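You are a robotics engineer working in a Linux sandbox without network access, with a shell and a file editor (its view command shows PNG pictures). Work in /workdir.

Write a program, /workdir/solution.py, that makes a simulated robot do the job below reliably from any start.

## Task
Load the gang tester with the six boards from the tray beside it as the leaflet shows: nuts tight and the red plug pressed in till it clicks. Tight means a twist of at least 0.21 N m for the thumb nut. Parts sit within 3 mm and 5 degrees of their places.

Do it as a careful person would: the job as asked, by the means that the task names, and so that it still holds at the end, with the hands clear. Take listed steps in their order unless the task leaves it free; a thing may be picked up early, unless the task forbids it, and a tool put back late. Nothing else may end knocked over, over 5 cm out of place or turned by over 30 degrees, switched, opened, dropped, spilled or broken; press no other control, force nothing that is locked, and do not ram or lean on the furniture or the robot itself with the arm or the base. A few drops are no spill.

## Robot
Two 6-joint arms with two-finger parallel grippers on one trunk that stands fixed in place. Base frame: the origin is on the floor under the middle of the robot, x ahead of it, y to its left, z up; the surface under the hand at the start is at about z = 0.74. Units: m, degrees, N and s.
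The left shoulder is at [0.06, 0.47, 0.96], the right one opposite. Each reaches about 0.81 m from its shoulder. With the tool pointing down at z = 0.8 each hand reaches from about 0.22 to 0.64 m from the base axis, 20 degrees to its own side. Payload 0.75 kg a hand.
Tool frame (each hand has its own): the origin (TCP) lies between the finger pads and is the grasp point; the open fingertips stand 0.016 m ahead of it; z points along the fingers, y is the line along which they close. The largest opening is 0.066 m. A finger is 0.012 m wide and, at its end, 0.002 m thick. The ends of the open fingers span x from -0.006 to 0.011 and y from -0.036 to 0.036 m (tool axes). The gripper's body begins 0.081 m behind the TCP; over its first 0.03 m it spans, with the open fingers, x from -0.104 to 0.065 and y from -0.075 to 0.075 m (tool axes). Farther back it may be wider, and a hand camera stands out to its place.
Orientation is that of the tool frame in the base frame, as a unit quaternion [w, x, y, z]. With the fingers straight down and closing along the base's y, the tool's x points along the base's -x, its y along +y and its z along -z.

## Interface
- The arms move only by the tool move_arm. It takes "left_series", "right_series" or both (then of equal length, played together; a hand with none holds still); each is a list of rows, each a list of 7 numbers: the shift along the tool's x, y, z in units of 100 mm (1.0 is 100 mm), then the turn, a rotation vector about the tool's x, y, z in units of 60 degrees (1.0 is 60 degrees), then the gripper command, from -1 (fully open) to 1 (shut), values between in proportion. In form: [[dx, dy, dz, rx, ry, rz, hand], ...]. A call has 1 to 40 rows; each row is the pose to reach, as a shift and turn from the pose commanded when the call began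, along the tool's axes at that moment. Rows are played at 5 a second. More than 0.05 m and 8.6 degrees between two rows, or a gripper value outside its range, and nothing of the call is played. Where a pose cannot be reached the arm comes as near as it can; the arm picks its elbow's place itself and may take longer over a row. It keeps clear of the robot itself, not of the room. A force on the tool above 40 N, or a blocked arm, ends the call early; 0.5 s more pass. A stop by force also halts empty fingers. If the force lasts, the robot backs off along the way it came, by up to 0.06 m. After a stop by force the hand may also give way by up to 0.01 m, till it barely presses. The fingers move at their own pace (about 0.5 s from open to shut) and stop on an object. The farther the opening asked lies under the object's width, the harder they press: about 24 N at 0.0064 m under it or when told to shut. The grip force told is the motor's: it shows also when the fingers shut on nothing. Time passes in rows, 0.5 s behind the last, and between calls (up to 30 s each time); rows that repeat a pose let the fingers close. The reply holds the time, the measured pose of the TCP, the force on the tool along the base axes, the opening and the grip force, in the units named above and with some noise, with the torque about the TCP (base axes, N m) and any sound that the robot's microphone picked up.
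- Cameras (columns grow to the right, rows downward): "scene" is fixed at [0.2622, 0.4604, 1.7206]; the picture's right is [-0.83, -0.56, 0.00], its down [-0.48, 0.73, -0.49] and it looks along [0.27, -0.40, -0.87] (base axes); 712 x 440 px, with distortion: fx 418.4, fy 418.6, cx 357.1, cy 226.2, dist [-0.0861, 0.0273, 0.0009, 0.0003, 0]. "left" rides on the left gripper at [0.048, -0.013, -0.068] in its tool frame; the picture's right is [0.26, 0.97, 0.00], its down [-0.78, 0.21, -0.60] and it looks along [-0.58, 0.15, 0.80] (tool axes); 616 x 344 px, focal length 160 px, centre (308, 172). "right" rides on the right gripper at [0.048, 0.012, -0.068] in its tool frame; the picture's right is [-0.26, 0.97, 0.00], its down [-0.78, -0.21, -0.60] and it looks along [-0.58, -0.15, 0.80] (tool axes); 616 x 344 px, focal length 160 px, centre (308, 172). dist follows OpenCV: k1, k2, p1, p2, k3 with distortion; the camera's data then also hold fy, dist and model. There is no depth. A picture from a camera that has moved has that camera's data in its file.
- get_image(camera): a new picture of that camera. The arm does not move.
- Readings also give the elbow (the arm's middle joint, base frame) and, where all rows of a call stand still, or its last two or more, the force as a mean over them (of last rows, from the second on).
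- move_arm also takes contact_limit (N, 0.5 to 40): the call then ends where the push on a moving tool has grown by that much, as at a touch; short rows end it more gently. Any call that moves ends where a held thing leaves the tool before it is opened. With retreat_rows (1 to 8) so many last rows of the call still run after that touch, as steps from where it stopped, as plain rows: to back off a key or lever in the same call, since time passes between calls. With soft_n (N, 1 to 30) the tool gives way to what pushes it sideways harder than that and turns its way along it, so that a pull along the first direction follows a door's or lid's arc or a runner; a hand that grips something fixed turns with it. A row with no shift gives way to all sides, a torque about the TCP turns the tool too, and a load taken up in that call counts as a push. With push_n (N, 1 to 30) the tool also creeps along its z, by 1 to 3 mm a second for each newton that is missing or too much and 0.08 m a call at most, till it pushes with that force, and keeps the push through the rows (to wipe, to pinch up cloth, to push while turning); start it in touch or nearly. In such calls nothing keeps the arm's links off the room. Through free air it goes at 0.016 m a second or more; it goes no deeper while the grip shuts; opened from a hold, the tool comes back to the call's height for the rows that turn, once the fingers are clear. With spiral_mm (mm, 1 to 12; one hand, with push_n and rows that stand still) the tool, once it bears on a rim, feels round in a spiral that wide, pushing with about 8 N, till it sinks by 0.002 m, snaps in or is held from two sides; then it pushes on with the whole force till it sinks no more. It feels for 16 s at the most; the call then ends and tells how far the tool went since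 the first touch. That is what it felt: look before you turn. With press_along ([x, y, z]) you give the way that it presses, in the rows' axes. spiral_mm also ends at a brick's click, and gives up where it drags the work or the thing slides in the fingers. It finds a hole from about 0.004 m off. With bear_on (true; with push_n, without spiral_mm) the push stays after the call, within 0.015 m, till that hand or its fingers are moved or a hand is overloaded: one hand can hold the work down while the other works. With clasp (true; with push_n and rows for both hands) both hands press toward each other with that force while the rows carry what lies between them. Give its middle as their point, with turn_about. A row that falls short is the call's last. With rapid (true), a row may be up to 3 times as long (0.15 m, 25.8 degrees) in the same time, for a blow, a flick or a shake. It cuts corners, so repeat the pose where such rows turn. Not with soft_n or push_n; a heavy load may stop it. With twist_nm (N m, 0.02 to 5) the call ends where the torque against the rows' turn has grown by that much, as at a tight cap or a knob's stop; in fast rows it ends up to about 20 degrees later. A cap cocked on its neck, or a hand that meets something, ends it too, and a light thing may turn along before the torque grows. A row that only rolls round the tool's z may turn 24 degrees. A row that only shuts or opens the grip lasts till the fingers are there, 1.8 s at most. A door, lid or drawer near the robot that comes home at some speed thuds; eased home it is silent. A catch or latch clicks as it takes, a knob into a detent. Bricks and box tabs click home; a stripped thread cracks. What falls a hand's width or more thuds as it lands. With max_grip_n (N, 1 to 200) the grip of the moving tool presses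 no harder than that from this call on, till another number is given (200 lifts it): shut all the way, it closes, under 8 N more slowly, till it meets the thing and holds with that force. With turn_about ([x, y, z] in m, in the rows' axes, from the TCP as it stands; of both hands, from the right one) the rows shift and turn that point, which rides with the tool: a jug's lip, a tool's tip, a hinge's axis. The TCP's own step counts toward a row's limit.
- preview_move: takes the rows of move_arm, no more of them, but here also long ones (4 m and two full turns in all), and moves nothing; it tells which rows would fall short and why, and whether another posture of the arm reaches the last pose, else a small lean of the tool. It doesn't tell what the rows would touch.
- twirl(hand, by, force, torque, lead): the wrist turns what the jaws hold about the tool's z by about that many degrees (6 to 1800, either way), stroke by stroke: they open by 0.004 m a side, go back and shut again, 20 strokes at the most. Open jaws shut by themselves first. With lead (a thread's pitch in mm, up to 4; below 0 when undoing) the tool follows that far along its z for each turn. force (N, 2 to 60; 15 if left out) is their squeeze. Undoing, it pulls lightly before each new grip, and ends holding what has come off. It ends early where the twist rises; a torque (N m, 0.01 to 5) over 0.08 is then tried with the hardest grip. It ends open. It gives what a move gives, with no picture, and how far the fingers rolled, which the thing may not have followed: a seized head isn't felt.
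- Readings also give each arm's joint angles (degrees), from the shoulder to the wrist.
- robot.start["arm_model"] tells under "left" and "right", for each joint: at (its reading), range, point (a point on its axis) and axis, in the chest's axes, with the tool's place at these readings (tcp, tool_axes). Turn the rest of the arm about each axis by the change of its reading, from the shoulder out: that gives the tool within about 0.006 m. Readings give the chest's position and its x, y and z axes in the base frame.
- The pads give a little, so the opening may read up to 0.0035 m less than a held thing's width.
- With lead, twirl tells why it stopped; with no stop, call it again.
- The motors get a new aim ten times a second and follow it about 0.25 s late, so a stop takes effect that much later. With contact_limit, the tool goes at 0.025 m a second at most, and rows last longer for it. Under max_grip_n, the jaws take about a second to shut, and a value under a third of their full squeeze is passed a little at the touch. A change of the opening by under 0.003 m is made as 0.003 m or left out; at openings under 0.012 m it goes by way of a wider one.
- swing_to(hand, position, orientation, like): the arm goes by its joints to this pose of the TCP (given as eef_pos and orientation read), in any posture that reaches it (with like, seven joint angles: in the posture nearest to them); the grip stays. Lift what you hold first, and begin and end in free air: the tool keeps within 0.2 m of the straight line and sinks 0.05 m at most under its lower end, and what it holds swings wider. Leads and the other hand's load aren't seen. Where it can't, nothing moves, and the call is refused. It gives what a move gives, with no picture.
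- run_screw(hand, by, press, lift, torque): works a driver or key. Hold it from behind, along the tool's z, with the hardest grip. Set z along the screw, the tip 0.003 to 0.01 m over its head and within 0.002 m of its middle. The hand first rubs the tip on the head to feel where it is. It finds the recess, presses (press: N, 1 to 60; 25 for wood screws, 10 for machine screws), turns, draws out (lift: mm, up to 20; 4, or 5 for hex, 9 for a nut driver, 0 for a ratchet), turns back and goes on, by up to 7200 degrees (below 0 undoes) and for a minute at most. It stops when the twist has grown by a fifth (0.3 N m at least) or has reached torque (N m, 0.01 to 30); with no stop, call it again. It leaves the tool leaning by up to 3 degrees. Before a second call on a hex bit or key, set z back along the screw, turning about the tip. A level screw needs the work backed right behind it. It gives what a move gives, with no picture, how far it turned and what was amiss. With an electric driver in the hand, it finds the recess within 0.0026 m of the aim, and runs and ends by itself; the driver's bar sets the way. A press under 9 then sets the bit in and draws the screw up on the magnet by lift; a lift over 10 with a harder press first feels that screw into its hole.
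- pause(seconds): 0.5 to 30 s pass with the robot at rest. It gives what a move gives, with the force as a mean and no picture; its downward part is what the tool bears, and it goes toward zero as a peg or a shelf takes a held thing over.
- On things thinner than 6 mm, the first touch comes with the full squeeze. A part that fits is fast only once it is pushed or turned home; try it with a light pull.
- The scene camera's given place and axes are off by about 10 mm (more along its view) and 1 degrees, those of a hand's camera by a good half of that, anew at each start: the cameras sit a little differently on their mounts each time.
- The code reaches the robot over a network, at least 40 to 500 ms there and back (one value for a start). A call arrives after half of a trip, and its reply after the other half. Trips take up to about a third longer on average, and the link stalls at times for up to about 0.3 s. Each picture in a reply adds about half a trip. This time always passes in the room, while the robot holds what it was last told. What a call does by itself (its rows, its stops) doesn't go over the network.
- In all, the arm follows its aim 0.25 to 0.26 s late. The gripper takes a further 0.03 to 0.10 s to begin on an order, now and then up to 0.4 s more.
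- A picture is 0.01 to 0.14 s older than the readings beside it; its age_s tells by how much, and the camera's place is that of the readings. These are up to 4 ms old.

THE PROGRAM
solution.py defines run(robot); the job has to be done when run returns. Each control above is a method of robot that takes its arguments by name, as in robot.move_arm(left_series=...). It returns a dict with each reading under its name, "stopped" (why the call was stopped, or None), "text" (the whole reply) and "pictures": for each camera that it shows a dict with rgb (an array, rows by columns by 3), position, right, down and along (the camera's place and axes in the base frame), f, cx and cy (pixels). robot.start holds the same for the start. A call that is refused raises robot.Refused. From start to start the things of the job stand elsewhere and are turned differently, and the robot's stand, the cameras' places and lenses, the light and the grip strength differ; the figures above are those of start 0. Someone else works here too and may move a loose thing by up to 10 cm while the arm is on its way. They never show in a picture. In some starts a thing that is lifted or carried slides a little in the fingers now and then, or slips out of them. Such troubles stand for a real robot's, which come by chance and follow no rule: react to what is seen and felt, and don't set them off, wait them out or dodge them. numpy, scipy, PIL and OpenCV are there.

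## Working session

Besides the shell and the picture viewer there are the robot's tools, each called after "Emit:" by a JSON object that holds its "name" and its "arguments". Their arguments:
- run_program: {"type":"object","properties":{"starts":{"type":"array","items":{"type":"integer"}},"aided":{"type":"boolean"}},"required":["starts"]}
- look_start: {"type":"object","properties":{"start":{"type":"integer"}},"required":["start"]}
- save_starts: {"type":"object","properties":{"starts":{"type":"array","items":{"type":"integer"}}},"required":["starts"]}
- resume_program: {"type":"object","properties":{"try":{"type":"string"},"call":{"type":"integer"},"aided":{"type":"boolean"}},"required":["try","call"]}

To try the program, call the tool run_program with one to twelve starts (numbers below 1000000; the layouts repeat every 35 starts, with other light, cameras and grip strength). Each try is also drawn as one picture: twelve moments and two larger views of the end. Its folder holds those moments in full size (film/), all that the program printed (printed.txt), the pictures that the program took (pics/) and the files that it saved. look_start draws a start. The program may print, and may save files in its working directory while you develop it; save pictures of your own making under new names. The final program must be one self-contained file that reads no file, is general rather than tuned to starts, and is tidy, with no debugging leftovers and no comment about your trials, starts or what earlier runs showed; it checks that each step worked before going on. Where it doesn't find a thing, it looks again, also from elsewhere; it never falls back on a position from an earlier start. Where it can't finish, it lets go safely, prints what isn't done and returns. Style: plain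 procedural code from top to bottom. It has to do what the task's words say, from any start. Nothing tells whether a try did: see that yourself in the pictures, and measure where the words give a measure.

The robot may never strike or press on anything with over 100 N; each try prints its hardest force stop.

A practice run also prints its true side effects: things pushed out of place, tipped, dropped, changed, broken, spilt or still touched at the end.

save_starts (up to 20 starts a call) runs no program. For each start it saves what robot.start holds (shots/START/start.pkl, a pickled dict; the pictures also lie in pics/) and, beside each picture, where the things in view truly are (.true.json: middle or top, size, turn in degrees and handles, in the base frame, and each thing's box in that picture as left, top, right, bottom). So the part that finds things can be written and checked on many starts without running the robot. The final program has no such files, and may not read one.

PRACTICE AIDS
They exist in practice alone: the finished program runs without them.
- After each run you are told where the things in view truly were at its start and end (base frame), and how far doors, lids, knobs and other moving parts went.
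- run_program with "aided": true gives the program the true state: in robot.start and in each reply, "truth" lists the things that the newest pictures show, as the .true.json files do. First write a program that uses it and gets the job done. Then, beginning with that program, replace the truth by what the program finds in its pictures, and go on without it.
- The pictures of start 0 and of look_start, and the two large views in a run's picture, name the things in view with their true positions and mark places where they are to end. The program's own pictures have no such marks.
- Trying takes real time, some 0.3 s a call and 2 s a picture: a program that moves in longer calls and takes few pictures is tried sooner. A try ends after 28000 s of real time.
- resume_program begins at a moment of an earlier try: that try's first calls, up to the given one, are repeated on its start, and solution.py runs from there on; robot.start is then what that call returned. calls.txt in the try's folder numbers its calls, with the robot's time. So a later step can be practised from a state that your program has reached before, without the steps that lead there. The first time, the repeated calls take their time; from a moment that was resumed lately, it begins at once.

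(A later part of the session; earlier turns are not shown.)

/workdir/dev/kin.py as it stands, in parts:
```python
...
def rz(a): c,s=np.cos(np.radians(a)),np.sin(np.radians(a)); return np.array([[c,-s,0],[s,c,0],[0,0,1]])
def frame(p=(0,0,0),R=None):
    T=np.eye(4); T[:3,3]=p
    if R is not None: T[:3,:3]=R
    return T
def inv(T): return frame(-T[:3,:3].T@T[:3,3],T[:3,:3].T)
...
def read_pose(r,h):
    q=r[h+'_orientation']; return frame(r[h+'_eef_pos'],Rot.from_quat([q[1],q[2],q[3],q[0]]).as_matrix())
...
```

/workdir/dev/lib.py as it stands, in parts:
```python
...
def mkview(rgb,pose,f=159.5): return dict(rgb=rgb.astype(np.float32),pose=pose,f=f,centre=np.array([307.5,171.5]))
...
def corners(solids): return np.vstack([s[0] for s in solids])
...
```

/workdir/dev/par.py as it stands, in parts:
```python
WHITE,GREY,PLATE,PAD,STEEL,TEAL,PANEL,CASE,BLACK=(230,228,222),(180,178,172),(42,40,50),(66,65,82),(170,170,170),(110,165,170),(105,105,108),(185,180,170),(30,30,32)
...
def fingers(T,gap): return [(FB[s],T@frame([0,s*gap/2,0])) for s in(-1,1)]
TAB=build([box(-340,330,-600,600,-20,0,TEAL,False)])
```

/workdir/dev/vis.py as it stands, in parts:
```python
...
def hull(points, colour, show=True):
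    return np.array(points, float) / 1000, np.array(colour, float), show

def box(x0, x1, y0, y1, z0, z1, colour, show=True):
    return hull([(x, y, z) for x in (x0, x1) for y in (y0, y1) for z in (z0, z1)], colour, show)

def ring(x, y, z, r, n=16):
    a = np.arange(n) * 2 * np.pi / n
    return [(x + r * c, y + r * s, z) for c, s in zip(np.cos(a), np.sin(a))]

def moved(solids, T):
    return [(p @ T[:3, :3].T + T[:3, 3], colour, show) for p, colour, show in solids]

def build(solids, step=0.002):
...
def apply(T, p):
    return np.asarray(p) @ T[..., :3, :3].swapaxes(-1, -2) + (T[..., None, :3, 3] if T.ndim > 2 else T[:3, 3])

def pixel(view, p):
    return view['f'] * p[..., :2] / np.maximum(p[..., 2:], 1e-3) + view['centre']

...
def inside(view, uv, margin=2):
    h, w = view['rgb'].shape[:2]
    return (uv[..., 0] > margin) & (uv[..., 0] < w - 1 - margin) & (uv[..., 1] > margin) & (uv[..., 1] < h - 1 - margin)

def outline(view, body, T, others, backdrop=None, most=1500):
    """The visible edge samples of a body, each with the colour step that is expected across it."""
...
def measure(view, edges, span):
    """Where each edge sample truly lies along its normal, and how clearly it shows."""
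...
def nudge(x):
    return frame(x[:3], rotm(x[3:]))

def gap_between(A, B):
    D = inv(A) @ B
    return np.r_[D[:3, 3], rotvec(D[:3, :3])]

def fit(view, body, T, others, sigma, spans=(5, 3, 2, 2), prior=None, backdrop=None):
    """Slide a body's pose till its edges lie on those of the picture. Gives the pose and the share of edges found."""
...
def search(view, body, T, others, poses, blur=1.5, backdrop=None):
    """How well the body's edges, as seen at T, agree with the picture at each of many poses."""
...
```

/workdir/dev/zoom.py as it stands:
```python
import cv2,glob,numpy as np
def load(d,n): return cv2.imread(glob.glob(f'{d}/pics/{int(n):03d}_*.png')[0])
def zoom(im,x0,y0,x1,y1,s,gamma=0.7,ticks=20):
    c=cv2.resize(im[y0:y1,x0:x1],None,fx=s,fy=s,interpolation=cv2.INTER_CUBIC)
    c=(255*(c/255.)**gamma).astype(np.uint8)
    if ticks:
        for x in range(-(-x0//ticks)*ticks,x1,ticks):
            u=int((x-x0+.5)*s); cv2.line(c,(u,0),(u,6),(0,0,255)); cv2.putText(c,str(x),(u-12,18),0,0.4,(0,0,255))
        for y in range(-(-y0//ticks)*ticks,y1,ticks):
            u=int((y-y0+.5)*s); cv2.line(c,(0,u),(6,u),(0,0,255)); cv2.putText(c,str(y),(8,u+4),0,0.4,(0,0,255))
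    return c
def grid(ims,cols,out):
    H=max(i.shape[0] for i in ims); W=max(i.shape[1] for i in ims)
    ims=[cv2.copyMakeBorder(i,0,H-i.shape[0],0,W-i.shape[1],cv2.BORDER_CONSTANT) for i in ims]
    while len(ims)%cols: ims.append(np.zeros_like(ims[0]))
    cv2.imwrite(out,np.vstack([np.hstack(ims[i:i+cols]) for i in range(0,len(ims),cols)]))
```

View /workdir/v/a.png

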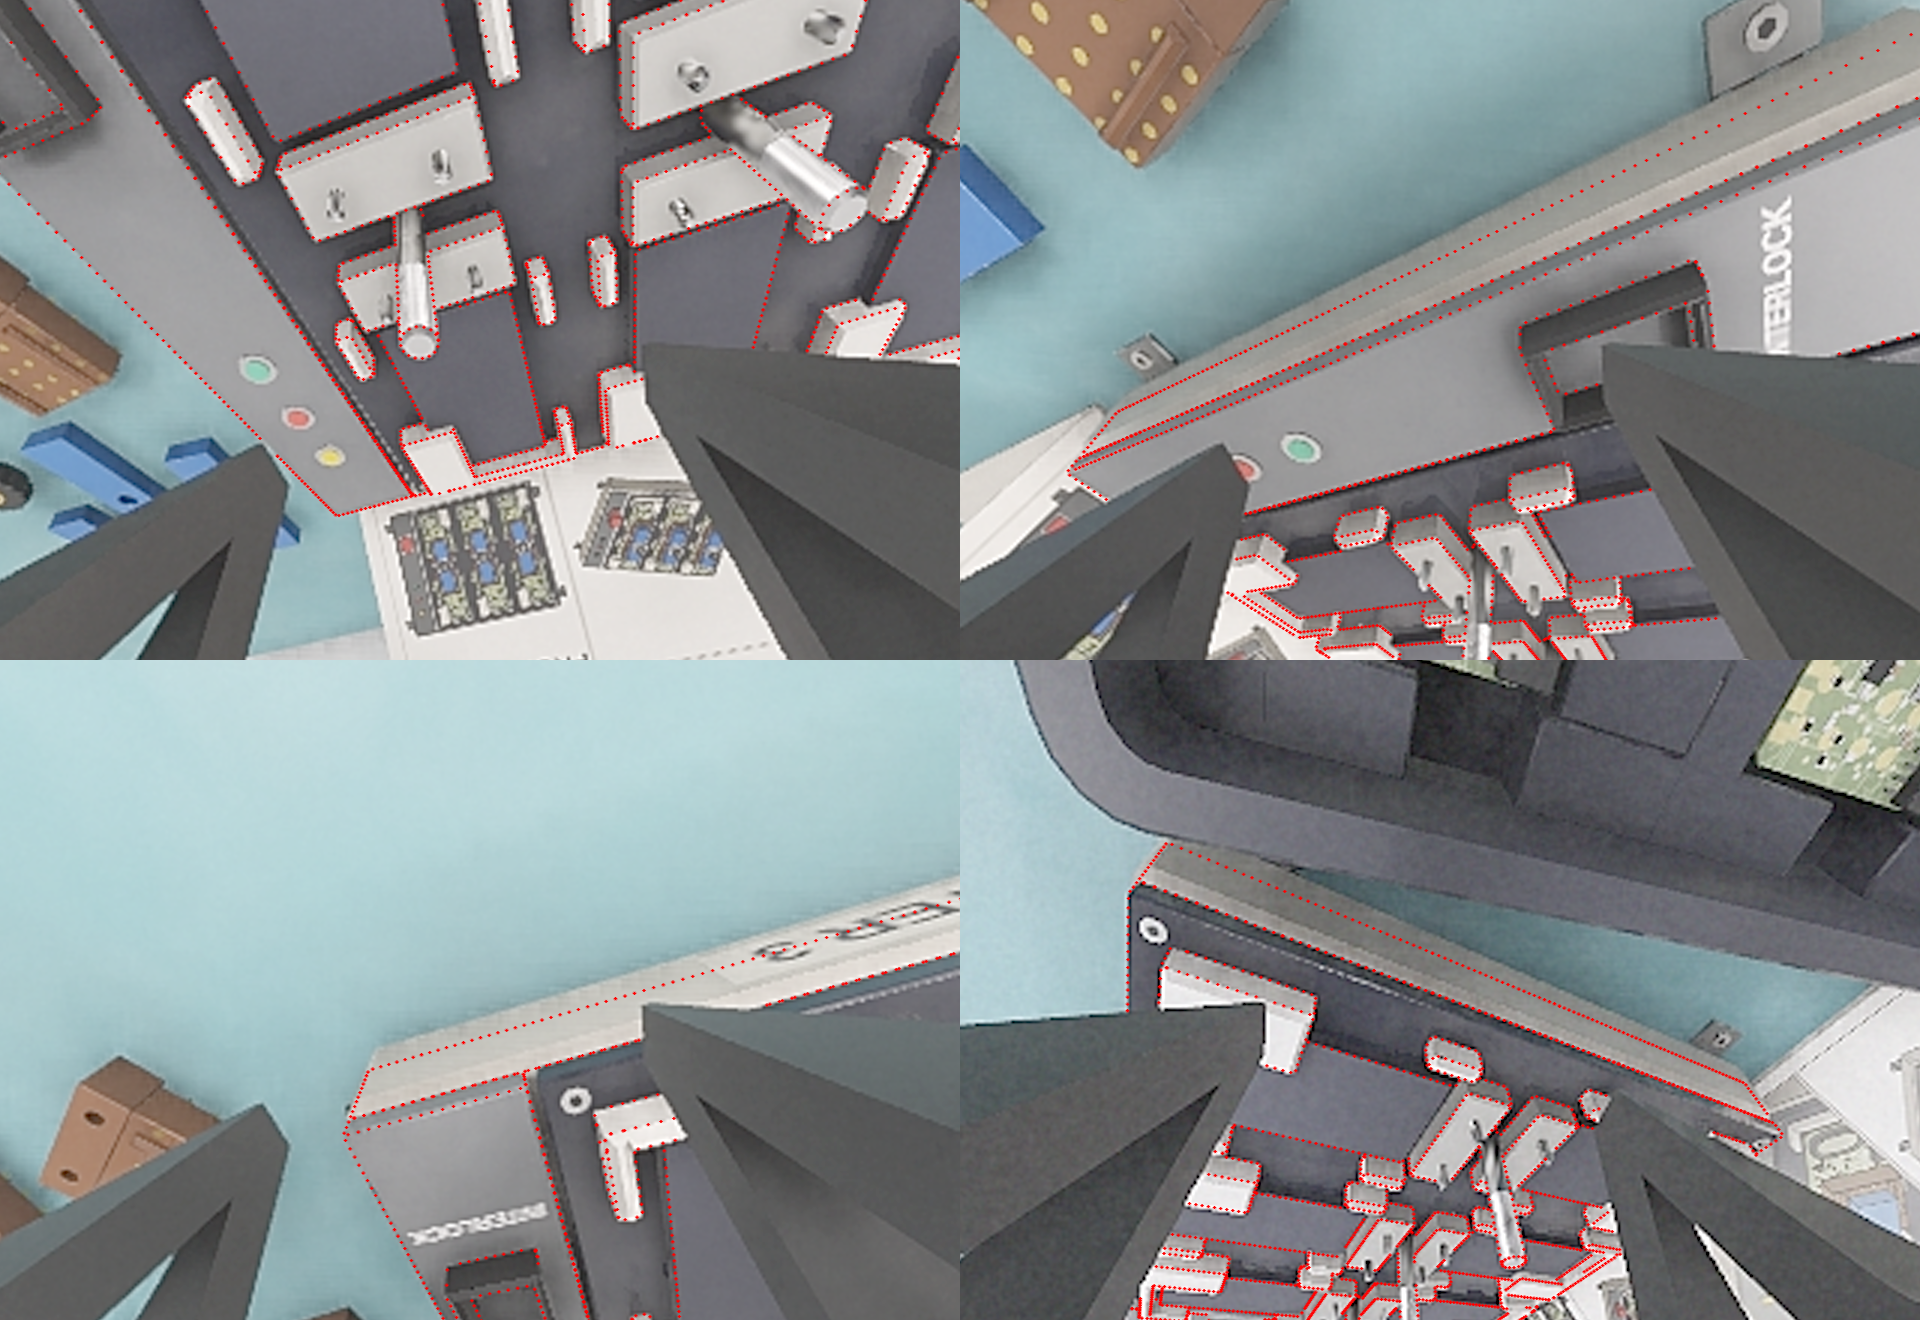

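```bash
cd /workdir; python3 - <<'EOF'
import sys; sys.path.insert(0,'dev')
from zoom import *
a='runs/004_start1';b='runs/005_start1'
R=lambda d,n:load(d,n)[::-1,::-1].copy()
grid([zoom(R(a,35),0,180,310,344,3,.7,0),zoom(R(a,33),250,110,600,250,2.7,.7,0),zoom(R(a,45),170,130,480,344,2.8,.7,0),zoom(load(b,77),150,20,460,230,2.8,.55,0)],2,'v/a.png')
EOF
```

```text
(no output)
```

View /workdir/v/a.png

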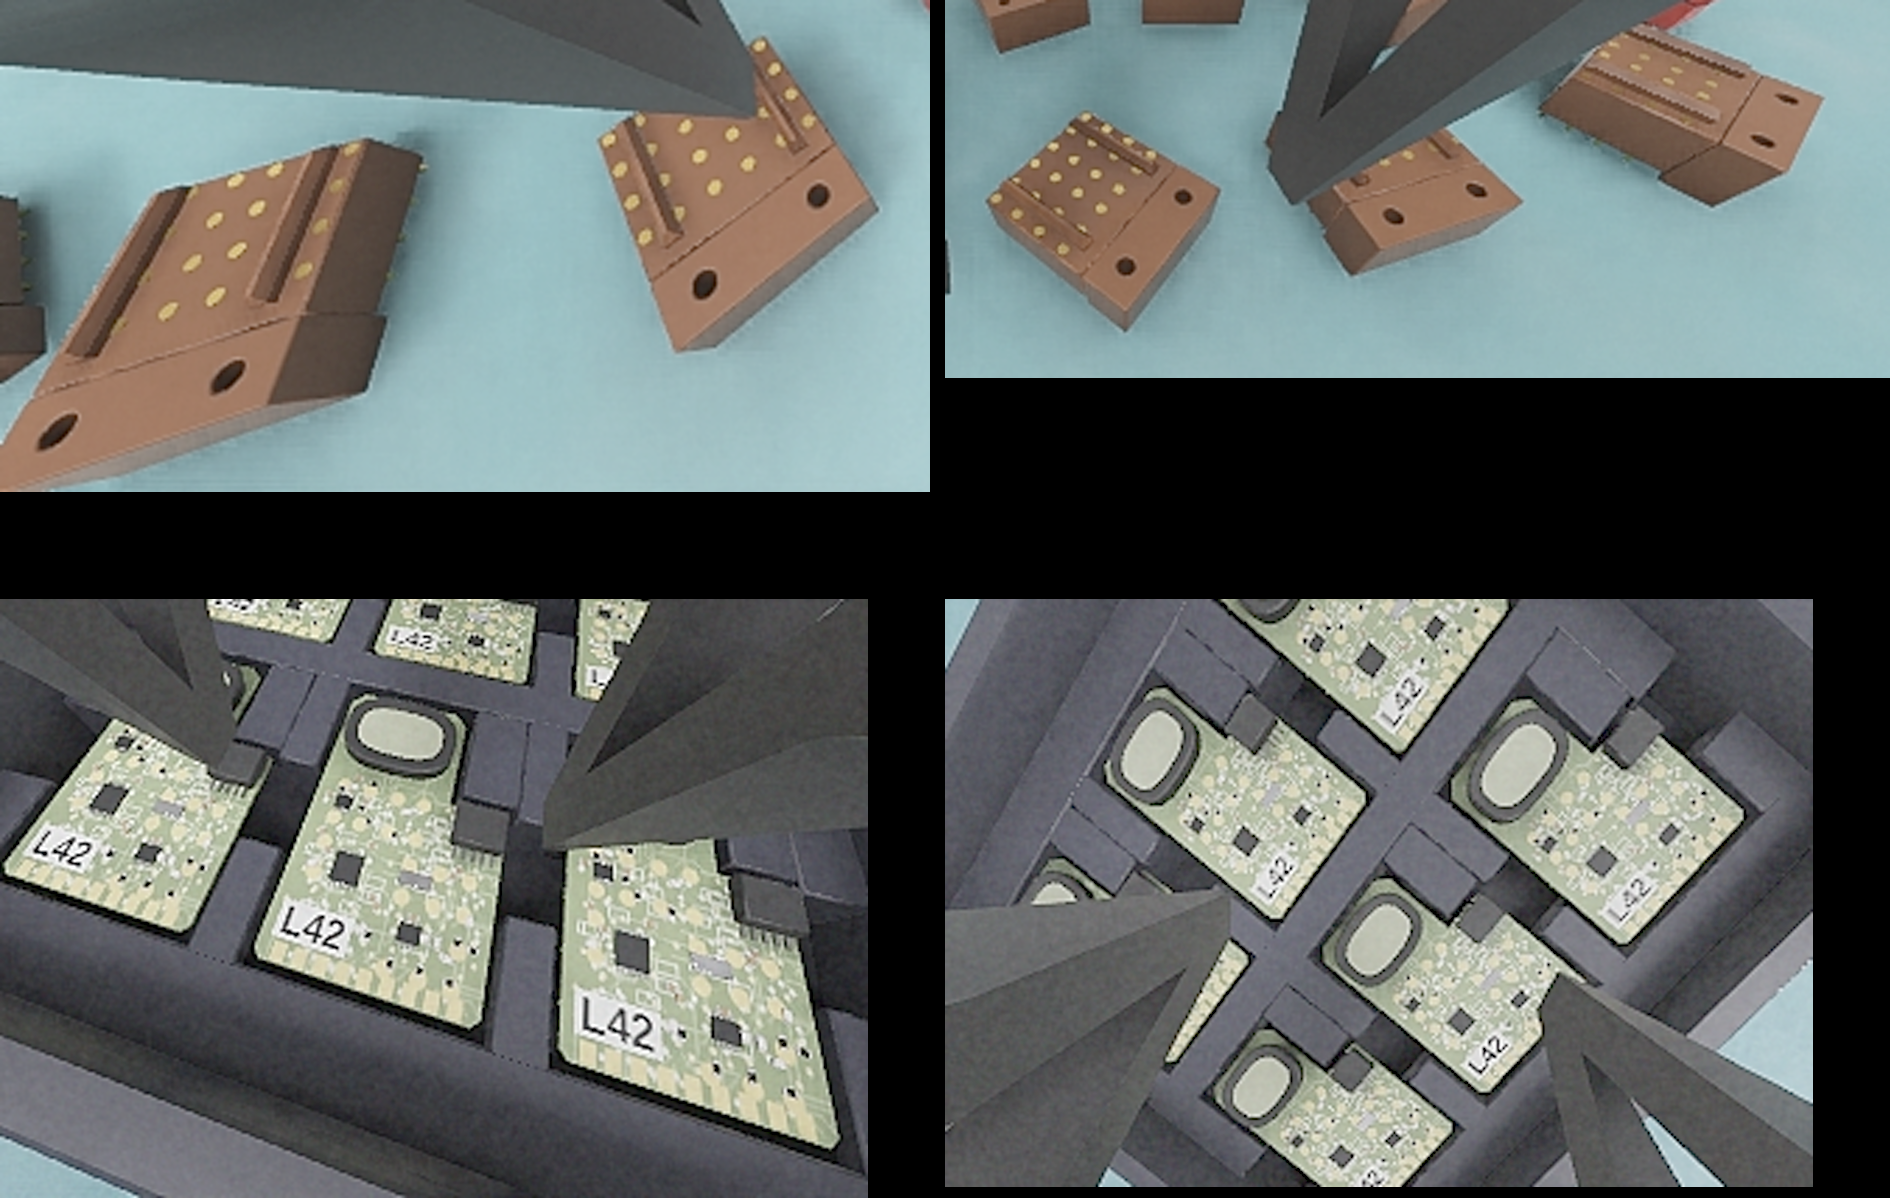

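```bash
cd /workdir; cat >> dev/lib.py <<'EOF'
def joint_fit(make,P,free,views,objs,span,others,psig=1.,iters=4,steps={},backdrop=None):
    """views: dict(view,prior,sig); objs: dict(key,T,prior,sig)"""
    keys={o['key'] for o in objs}
    B={k:build(make(P,k),steps.get(k,.0012)) for k in keys}; D={}
    for k in keys:
        c0=corners(make(P,k)); D[k]={}
        for i,n in enumerate(free):
            d=(corners(make({**P,n:P[n]+1e-3},k))-c0)/1e-3
            if abs(d).max()>0: D[k][i]=d
    M=[]
    for vi,v in enumerate(views):
        for oi,o in enumerate(objs):
            b=B[o['key']]; view=v['view']
            if o['key']!='tester':
                p=apply(inv(view['pose']),o['T'][:3,3])
                if p[2]<.02 or not inside(view,pixel(view,p),-40) or np.linalg.norm(p)>.3: continue
            e=outline(view,b,o['T'],others(v)+[(B[q['key']],q['T']) for q in objs if q is not o and(q['key']=='tester' or np.linalg.norm(q['T'][:3,3]-o['T'][:3,3])<.13)],backdrop,most=1000 if o['key']=='tester' else 300)
            if len(e['uv'])<10: continue
            tg,cl=measure(view,e,span); abt=b['abt'][e['index']]; a,bb,t=abt[:,0].astype(int),abt[:,1].astype(int),abt[:,2:]
            ks=list(D[o['key']]); d=np.array([D[o['key']][i][a]*(1-t)+D[o['key']][i][bb]*t for i in ks]).reshape(len(ks),len(a),3)
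            M.append((vi,oi,e,tg,cl,np.array(ks,int),d))
    n=len(free); x=np.zeros(n); nv=len(views); N=n+6*nv+6*len(objs)
    for scale in np.linspace(span,max(.5,.3*span),iters):
        H=np.zeros((N,N)); g=np.zeros(N); sh={}
        for vi,oi,e,tg,cl,ks,d in M:
            view=views[vi]['view']; pt=e['point']+np.einsum('p,pnk->nk',x[ks],d); tc=inv(view['pose'])@objs[oi]['T']; p=apply(tc,pt)
            r=((pixel(view,p)-tg)*e['normal']).sum(1)
            pc=np.c_[e['normal'],-(e['normal']*p[:,:2]).sum(1)/p[:,2]]*view['f']/p[:,2:]; pull=pc@tc[:3,:3]
            J=np.c_[np.einsum('nk,pnk->np',pull,d),-pc,-np.radians(np.cross(p,pc)),pull,np.radians(np.cross(pt,pull))]
            w=cl/(1+(r/scale)**2)**2; ix=np.r_[ks,n+6*vi:n+6*vi+6,n+6*(nv+oi):n+6*(nv+oi)+6]
            H[np.ix_(ix,ix)]+=J.T@(J*w[:,None]); g[ix]+=J.T@(w*r); ok=(cl>.2)&(abs(r)<1)
            sh.setdefault(objs[oi]['key'],[]).extend(ok); sh.setdefault(vi,[]).extend(ok)
        H[:n,:n]+=np.eye(n)/psig**2; g[:n]+=x/psig**2
        cur=[v['view']['pose'] for v in views]+[o['T'] for o in objs]
        for i,(q,T) in enumerate(zip(views+objs,cur)):
            ix=np.r_[n+6*i:n+6*i+6]; H[ix,ix]+=1/np.square(q['sig']); g[ix]+=gap_between(q['prior'],T)/np.square(q['sig'])
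        dx=-np.linalg.solve(H,g); x+=dx[:n]
        for i,v in enumerate(views): v['view']['pose']=v['view']['pose']@nudge(dx[n+6*i:n+6*i+6])
        for i,o in enumerate(objs): o['T']=o['T']@nudge(dx[n+6*(nv+i):n+6*(nv+i)+6])
    for k,v in zip(free,x): P[k]=P[k]+v
    print('span',span,{k:round(float(np.mean(v)),2) for k,v in sh.items() if isinstance(k,str)})
    return B,sh
def orthoview(view,T,z,x0,x1,y0,y1,r=.0002,gs=10,gamma=.6):
    X,Y=np.meshgrid(np.arange(x1,x0,-r*1e3),np.arange(y1,y0,-r*1e3),indexing='ij')
    uv=pixel(view,apply(inv(view['pose'])@T,np.dstack([X,Y,X*0+z])/1e3)).astype(np.float32)
    o=np.clip(cv2.remap(view['rgb'],uv[...,0],uv[...,1],cv2.INTER_CUBIC),0,255)[...,::-1]; o=(255*(o/255.)**gamma).astype(np.uint8).copy()
    if gs:
        for x in range(int(np.ceil(x0/gs))*gs,int(x1),gs):
            u=int((x1-x)/r/1e3); cv2.line(o,(0,u),(4000,u),(0,120,255),1); cv2.putText(o,'%d'%x,(0,u),0,.4,(255,0,0))
        for y in range(int(np.ceil(y0/gs))*gs,int(y1),gs):
            u=int((y1-y)/r/1e3); cv2.line(o,(u,0),(u,4000),(0,120,255),1); cv2.putText(o,'%d'%y,(u,12),0,.4,(255,0,0))
    return o
EOF
cat > dev/par2.py <<'EOF'
exec(open('/workdir/dev/par.py').read())
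BROWN,GOLD,BLUE,RED,PCB,FOAM,HOLE=(128,72,45),(205,165,70),(45,100,185),(205,55,50),(165,180,120),(45,44,56),(25,15,10)
P=dict(P=86,zp=48,zs=42,zpad=54,zr=58,zg=59,zc=56.5,a0=6.2,a1=24.2,ry=25,px0=28,px1=110,py=22.9,g0=24.3,g1=42.1,gi=29.5,go=35.5,ch=2,co=.5,e0=113.5,e1=119.4,s0=94.4,k0=80.6,ky=-12,
  dx=15.5,dy=14.5,dz=67,dr=2,sr=4.2,sr0=3.4,sm=85,sz=106,X=129.6,Y0=131.7,Y1=-133,Y2=-134.6,Y3=-177.7,zpan=47.6,sx=-62.8,sy=-156.2,sa=17.9,sb=12.6,sh=58.2,sw=2.5,
  h0=-25,h1=-11,h2=25,hw=22,hv=21,hb=4,htb=3,ht=20,hr=23,r0=-8,r1=24,ri=13,ro=16,hx=-18,hy=14.5,hh=2.5,bl=50,bw=12,bh=12,br=4.7,nr=14.6,nh=15,ni=4,no=6.5,
  pa=17,pb=12,pz=35,pm=13,pc=15,pd=10,pe=1.5,L=42,W=28,nx=12,ny=-9,bt=1.6,cc=3,ox=28,oy=9.5,oa=11.5,ob=16,oz=6,ow=3.5,cx0=2,cx1=12,cy0=-27,cy1=-13,cz=10)
def stadium(x,y,z,a,b,n=7):
    t=np.linspace(0,np.pi,n); return [(x+a*np.cos(u),y+s*(b-a+a*np.sin(u)),z) for u in t for s in(-1,1)]
def make(p,key):
    g=type('P',(),p)
    if key=='tester':
        def wall(x0,x1,y0,y1,c):
            c=[g.ch if k else g.co for k in c]
            return hull([(x,y,z) for x in(x0,x1) for y in(y0,y1) for z in(g.zp,g.zc)]+[(x,y,g.zg) for x in(x0+c[0],x1-c[1]) for y in(y0+c[2],y1-c[3])],WHITE)
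        nest=[box(g.a0,g.a1,-g.ry,g.ry,g.zp,g.zr,GREY),box(g.px0,g.px1,-g.py,g.py,g.zp,g.zpad,PAD),
          wall(g.g0,g.g1,g.gi,g.go,(0,0,1,0)),wall(g.g0,g.g1,-g.go,-g.gi,(0,0,0,1)),wall(g.e0,g.e1,-g.go,g.go,(1,0,0,0)),
          wall(g.s0,g.e1,g.gi,g.go,(0,0,1,0)),wall(g.k0,g.e1,-g.go,g.ky,(1,0,0,1))]
        nest+=[hull(ring(g.dx,y,g.zr,g.dr,8)+ring(g.dx,y,g.dz,g.dr,8),(150,150,150),False) for y in(-g.dy,g.dy)]
        S=[]
        for y in(g.P,0,-g.P):
            for a in(0,180): S+=moved(nest,frame([0,y/1e3,0],rz(a)))
            S+=[hull(ring(0,y,g.zp,g.sr0,12)+ring(0,y,g.sm,g.sr0,12),(120,120,120),False),hull(ring(0,y,g.sm,g.sr)+ring(0,y,g.sz,g.sr),STEEL)]
        S+=[box(-g.X,g.X,g.Y1,g.Y0,g.zs,g.zp,PLATE),box(-g.X,g.X,g.Y3,g.Y2,g.zs,g.zpan,PANEL),box(-g.X,g.X,g.Y3,g.Y0,0,g.zs,CASE)]
        S+=[box(g.sx-g.sa,g.sx+g.sa,g.sy+a,g.sy+a+g.sw,g.zpan,g.sh,BLACK) for a in(-g.sb,g.sb-g.sw)]
        S+=[box(g.sx+a,g.sx+a+g.sw,g.sy-g.sb,g.sy+g.sb,g.zpan,g.sh,BLACK) for a in(-g.sa,g.sa-g.sw)]
        return S
    def disc(x,y,z,r,c,n=12): return hull(ring(x,y,z-.3,r,n)+ring(x,y,z+.05,r,n),c)
    if key=='head':
        S=[box(g.h0,g.h1,-g.hw,g.hw,g.htb,g.ht,BROWN),box(g.h1,g.h2,-g.hv,g.hv,g.hb,g.ht,BROWN),box(g.r0,g.r1,g.ri,g.ro,g.ht,g.hr,BROWN),box(g.r0,g.r1,-g.ro,-g.ri,g.ht,g.hr,BROWN)]+[disc(g.hx,s*g.hy,g.ht,g.hh,HOLE) for s in(-1,1)]
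        if 'd0' in p: S+=[disc(g.d0+g.d1*i,g.d2*j,g.ht,g.d3,GOLD,8) for i in range(4) for j in(-2.5,-.5,.5,2.5)]
        return S
    if key=='bar': return [box(-g.bl,g.bl,-g.bw,g.bw,0,g.bh,BLUE),disc(0,0,g.bh,g.br,(12,25,60),16)]
    if key=='nut': return [hull(ring(0,0,0,g.nr,20)+ring(0,0,g.nh,g.nr,20),(42,42,42)),disc(0,0,g.nh,g.no,GOLD,16),disc(0,0,g.nh+.05,g.ni,HOLE,16)]
    if key=='plug': return [hull([(x*(g.pa-e),y*(g.pb-e),z) for x in(-1,1) for y in(-1,1) for z,e in((g.pm,0),(g.pz-g.pe,0),(g.pz,g.pe))],RED),box(-g.pc,g.pc,-g.pd,g.pd,0,g.pm,RED)]
    if key=='board':
        def slab(pts): return hull([(x,y,z) for x,y in pts for z in(0,g.bt)],PCB)
        c=g.cc
        return [slab([(-g.L,-g.W+c),(-g.L+c,-g.W),(g.nx,-g.W),(g.nx,g.W),(-g.L+c,g.W),(-g.L,g.W-c)]),slab([(g.nx,g.ny),(g.L-c,g.ny),(g.L,g.ny+c),(g.L,g.W-c),(g.L-c,g.W),(g.nx,g.W)]),
           hull(stadium(g.ox,g.oy,g.bt,g.oa,g.ob)+stadium(g.ox,g.oy,g.oz,g.oa,g.ob),(45,45,45)),hull(stadium(g.ox,g.oy,g.oz-.3,g.oa-g.ow,g.ob-g.ow)+stadium(g.ox,g.oy,g.oz+.05,g.oa-g.ow,g.ob-g.ow),(170,180,150)),
           box(g.cx0,g.cx1,g.cy0,g.cy1,g.bt,g.cz,(45,45,45))]
EOF
cat > dev/t5.py <<'EOF'
exec(open('/workdir/dev/lib.py').read()); exec(open('dev/par2.py').read())
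V=pickle.load(open('dev/V1.pkl','rb')); HE={h:frame([.0045,0,0])@T for h,T in pickle.load(open('dev/fing.pkl','rb'))[1].items()}
obs,poses,_,_=pickle.load(open('dev/t4.pkl','rb')); known={o['name']:T for o,T in zip(obs,poses)}
T0=frame([.56,-.023,.74]); objs=[dict(key='tester',T=T0,prior=T0,sig=[.02,.02,1e-5,1e-3,1e-3,3])]
tight=[3e-5,3e-5,1e-5,1e-3,1e-3,.03]
for t in json.load(open('shots/1/pics/000_scene.true.json'))['things']:
    T=frame([*t['centre'][:2],t['foot_top_z'][0]],rz(t['yaw']+90)); objs.append(dict(key=t['name'].split()[1],T=T,prior=T,sig=tight if 'board' not in t['name'] else [3e-5,3e-5,3e-5,1e-3,1e-3,.03]))
for k,x,y,a in[('nut',.657,-.49,0),('nut',.574,-.492,0),('plug',.472,-.53,10)]:
    T=frame([x,y,.74],rz(a)); objs.append(dict(key=k,T=T,prior=T,sig=[.01,.01,1e-5,1e-3,1e-3,10]))
def FOAMB():
    bs=[o['T'] for o in objs if o['key']=='board']; T=bs[0].copy(); T[:3,3]=np.mean([b[:3,3] for b in bs],0); return (build([box(-125,125,-135,135,-30,-.5,FOAM,False)]),T)
FO=FOAMB(); others=lambda v:v['F']+[(TAB,T0),FO]
parts=build(sum([moved(make(P,o['key']),o['T']) for o in objs[1:14+2]],[])+moved(make(P,'tester'),T0),.003)
views=[]
for v in V:
    if v['name'][:7] in('004/017','004/019','004/021','004/024','004/040','004/054','004/057','004/059','004/061','004/064','005/005','005/062','005/059','005/096'): continue
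    h=v['h']; Tt=read_pose(v['r'],h); view=mkview(v['p']['rgb'],Tt@HE[h]); q=dict(view=view,F=fingers(Tt,.0659),name=v['name'],h=h,r=v['r'],Tt=Tt); C=view['pose']
    if v['name'] in known: T=known[v['name']]@frame([0,0,-.013])@inv(T0)
    else:
        T=np.eye(4)
        for k in range(2):
            G=np.array([C@nudge([0,0,z,a,b,c])@inv(C)@T for a in np.arange(-7,7.1,1)/(1+k) for b in np.arange(-7,7.1,1)/(1+k) for c in np.arange(-4,4.1,2)/(1+k) for z in(-.01,0,.01)])
            m=search(view,parts,T,q['F']+[(TAB,T@T0),(FO[0],T@FO[1])],G,2); T=G[m.argmax()]
    T,s,n=fit(view,parts,T,q['F']+[(TAB,T@T0),(FO[0],T@FO[1])],[.05]*3+[8]*3,(6,5,4,3))
    view['pose']=inv(T)@C; q['F']=fingers(inv(T)@Tt,.0659); q.update(prior=view['pose'],sig=[.02]*3+[5]*3); views.append(q)
free=[k for k in P if k not in('dx','dy','dz','dr','sr0','sm','bt')]
for span in(5,4,3,3,2,2): B,sh=joint_fit(make,P,free,views,objs,span,others,psig=.5,steps={'tester':.0025})
print({k:round(float(v),1) for k,v in P.items()}); print([(v['name'],round(float(np.mean(sh.get(i,[0]))),2)) for i,v in enumerate(views)])
for o in objs[:1]+objs[-3:]: print(o['key'],gap_between(np.eye(4),o['T']).round(4))
pickle.dump((P,views,objs,FO),open('dev/t5.pkl','wb'))
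EOF
time python3 dev/t5.py
```

```text
span 5 {'tester': 0.74, 'head': 0.72, 'board': 0.41, 'nut': 0.39, 'plug': 0.56, 'bar': 0.65}
span 4 {'tester': 0.75, 'head': 0.79, 'board': 0.46, 'nut': 0.48, 'plug': 0.75, 'bar': 0.74}
span 3 {'tester': 0.78, 'head': 0.8, 'board': 0.46, 'nut': 0.58, 'plug': 0.74, 'bar': 0.77}
span 3 {'tester': 0.78, 'head': 0.81, 'board': 0.47, 'nut': 0.71, 'plug': 0.76, 'bar': 0.79}
span 2 {'tester': 0.8, 'head': 0.84, 'board': 0.51, 'nut': 0.73, 'plug': 0.78, 'bar': 0.8}
span 2 {'tester': 0.79, 'head': 0.86, 'board': 0.5, 'nut': 0.74, 'plug': 0.83, 'bar': 0.81}
{'P': 83.2, 'zp': 46.3, 'zs': 39.1, 'zpad': 52.2, 'zr': 56.1, 'zg': 55.8, 'zc': 55.9, 'a0': 6.0, 'a1': 23.4, 'ry': 24.2, 'px0': 27.5, 'px1': 106.2, 'py': 22.2, 'g0': 23.4, 'g1': 40.7, 'gi': 29.1, 'go': 34.4, 'ch': -0.1, 'co': -0.1, 'e0': 110.2, 'e1': 115.4, 's0': 91.2, 'k0': 77.7, 'ky': -11.9, 'dx': 15.5, 'dy': 14.5, 'dz': 67.0, 'dr': 2.0, 'sr': 4.2, 'sr0': 3.4, 'sm': 85.0, 'sz': 102.2, 'X': 125.2, 'Y0': 127.5, 'Y1': -130.1, 'Y2': -130.1, 'Y3': -172.0, 'zpan': 45.8, 'sx': -60.7, 'sy': -150.9, 'sa': 17.2, 'sb': 12.0, 'sh': 56.5, 'sw': 1.6, 'h0': -25.6, 'h1': -11.9, 'h2': 24.5, 'hw': 21.9, 'hv': 22.0, 'hb': 3.6, 'htb': 0.8, 'ht': 19.1, 'hr': 21.1, 'r0': -7.9, 'r1': 24.1, 'ri': 13.2, 'ro': 16.6, 'hx': -18.8, 'hy': 13.0, 'hh': 2.2, 'bl': 49.9, 'bw': 11.9, 'bh': 11.9, 'br': 4.6, 'nr': 14.2, 'nh': 14.6, 'ni': 3.8, 'no': 6.1, 'pa': 15.3, 'pb': 10.2, 'pz': 34.3, 'pm': 13.2, 'pc': 12.8, 'pd': 8.6, 'pe': 2.1, 'L': 41.8, 'W': 28.1, 'nx': 10.4, 'ny': -11.1, 'bt': 1.6, 'cc': 2.9, 'ox': 27.4, 'oy': 8.3, 'oa': 12.6, 'ob': 18.3, 'oz': 6.2, 'ow': 4.6, 'cx0': -1.7, 'cx1': 12.0, 'cy0': -27.4, 'cy1': -13.3, 'cz': 6.2}
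[('004/005_right', 0.83), ('004/008_right', 0.89), ('004/010_right', 0.84), ('004/012_right', 0.7), ('004/015_right', 0.81), ('004/026_right', 0.89), ('004/028_right', 0.86), ('004/031_right', 0.9), ('004/033_right', 0.84), ('004/035_right', 0.84), ('004/038_right', 0.78), ('004/043_left', 0.32), ('004/045_left', 0.94), ('004/047_left', 0.43), ('004/050_left', 0.71), ('004/052_left', 0.33), ('005/018_right', 0.89), ('005/020_right', 0.84), ('005/023_right', 0.46), ('005/025_right', 0.78), ('005/028_right', 0.85), ('005/030_right', 0.92), ('005/032_right', 0.92), ('005/035_right', 0.87), ('005/037_right', 0.88), ('005/039_right', 0.84), ('005/042_right', 0.89), ('005/045_right', 0.8), ('005/047_right', 0.7), ('005/050_right', 0.79), ('005/052_right', 0.84), ('005/054_right', 0.79), ('005/057_right', 0.77), ('005/075_left', 0.38), ('005/077_left', 0.91), ('005/079_left', 0.87), ('005/082_left', 0.7), ('005/084_left', 0.52), ('005/086_left', 0.63), ('005/089_left', 0.38), ('005/091_left', 0.5), ('005/094_left', 0.66)]
tester [ 5.577e-01 -2.730e-02  7.400e-01  1.000e-04  1.000e-04  1.801e-01]
nut [ 0.6625 -0.4907  0.74    0.     -0.      0.6556]
nut [ 0.5804 -0.4909  0.74    0.      0.     -9.5311]
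plug [ 0.4733 -0.5296  0.74   -0.     -0.      9.6054]
real	0m36.294s
user	1m4.094s
sys	0m0.812s
```

```bash
cd /workdir; ls; ls dev runs; wc -l dev/*.py
```

```text
dev
pics
runs
shots
solution.py
start0
v
dev:
C39.pkl
V1.pkl
ba.py
ex2.py
ex_base.py
fing.pkl
fing.py
geo.py
kin.py
lib.py
par.py
par2.py
pnp.py
sheet.py
t1.py
t2.py
t3.pkl
t3.py
t4.pkl
t4.py
t5.pkl
t5.py
vis.py
zoom.py

runs:
002_start1
004_start1
005_start1
   24 dev/ba.py
   13 dev/ex2.py
   20 dev/ex_base.py
   28 dev/fing.py
   21 dev/geo.py
   30 dev/kin.py
  101 dev/lib.py
   28 dev/par.py
   40 dev/par2.py
   20 dev/pnp.py
   16 dev/sheet.py
    8 dev/t1.py
   28 dev/t2.py
   18 dev/t3.py
   14 dev/t4.py
   30 dev/t5.py
  168 dev/vis.py
   16 dev/zoom.py
  623 total
```

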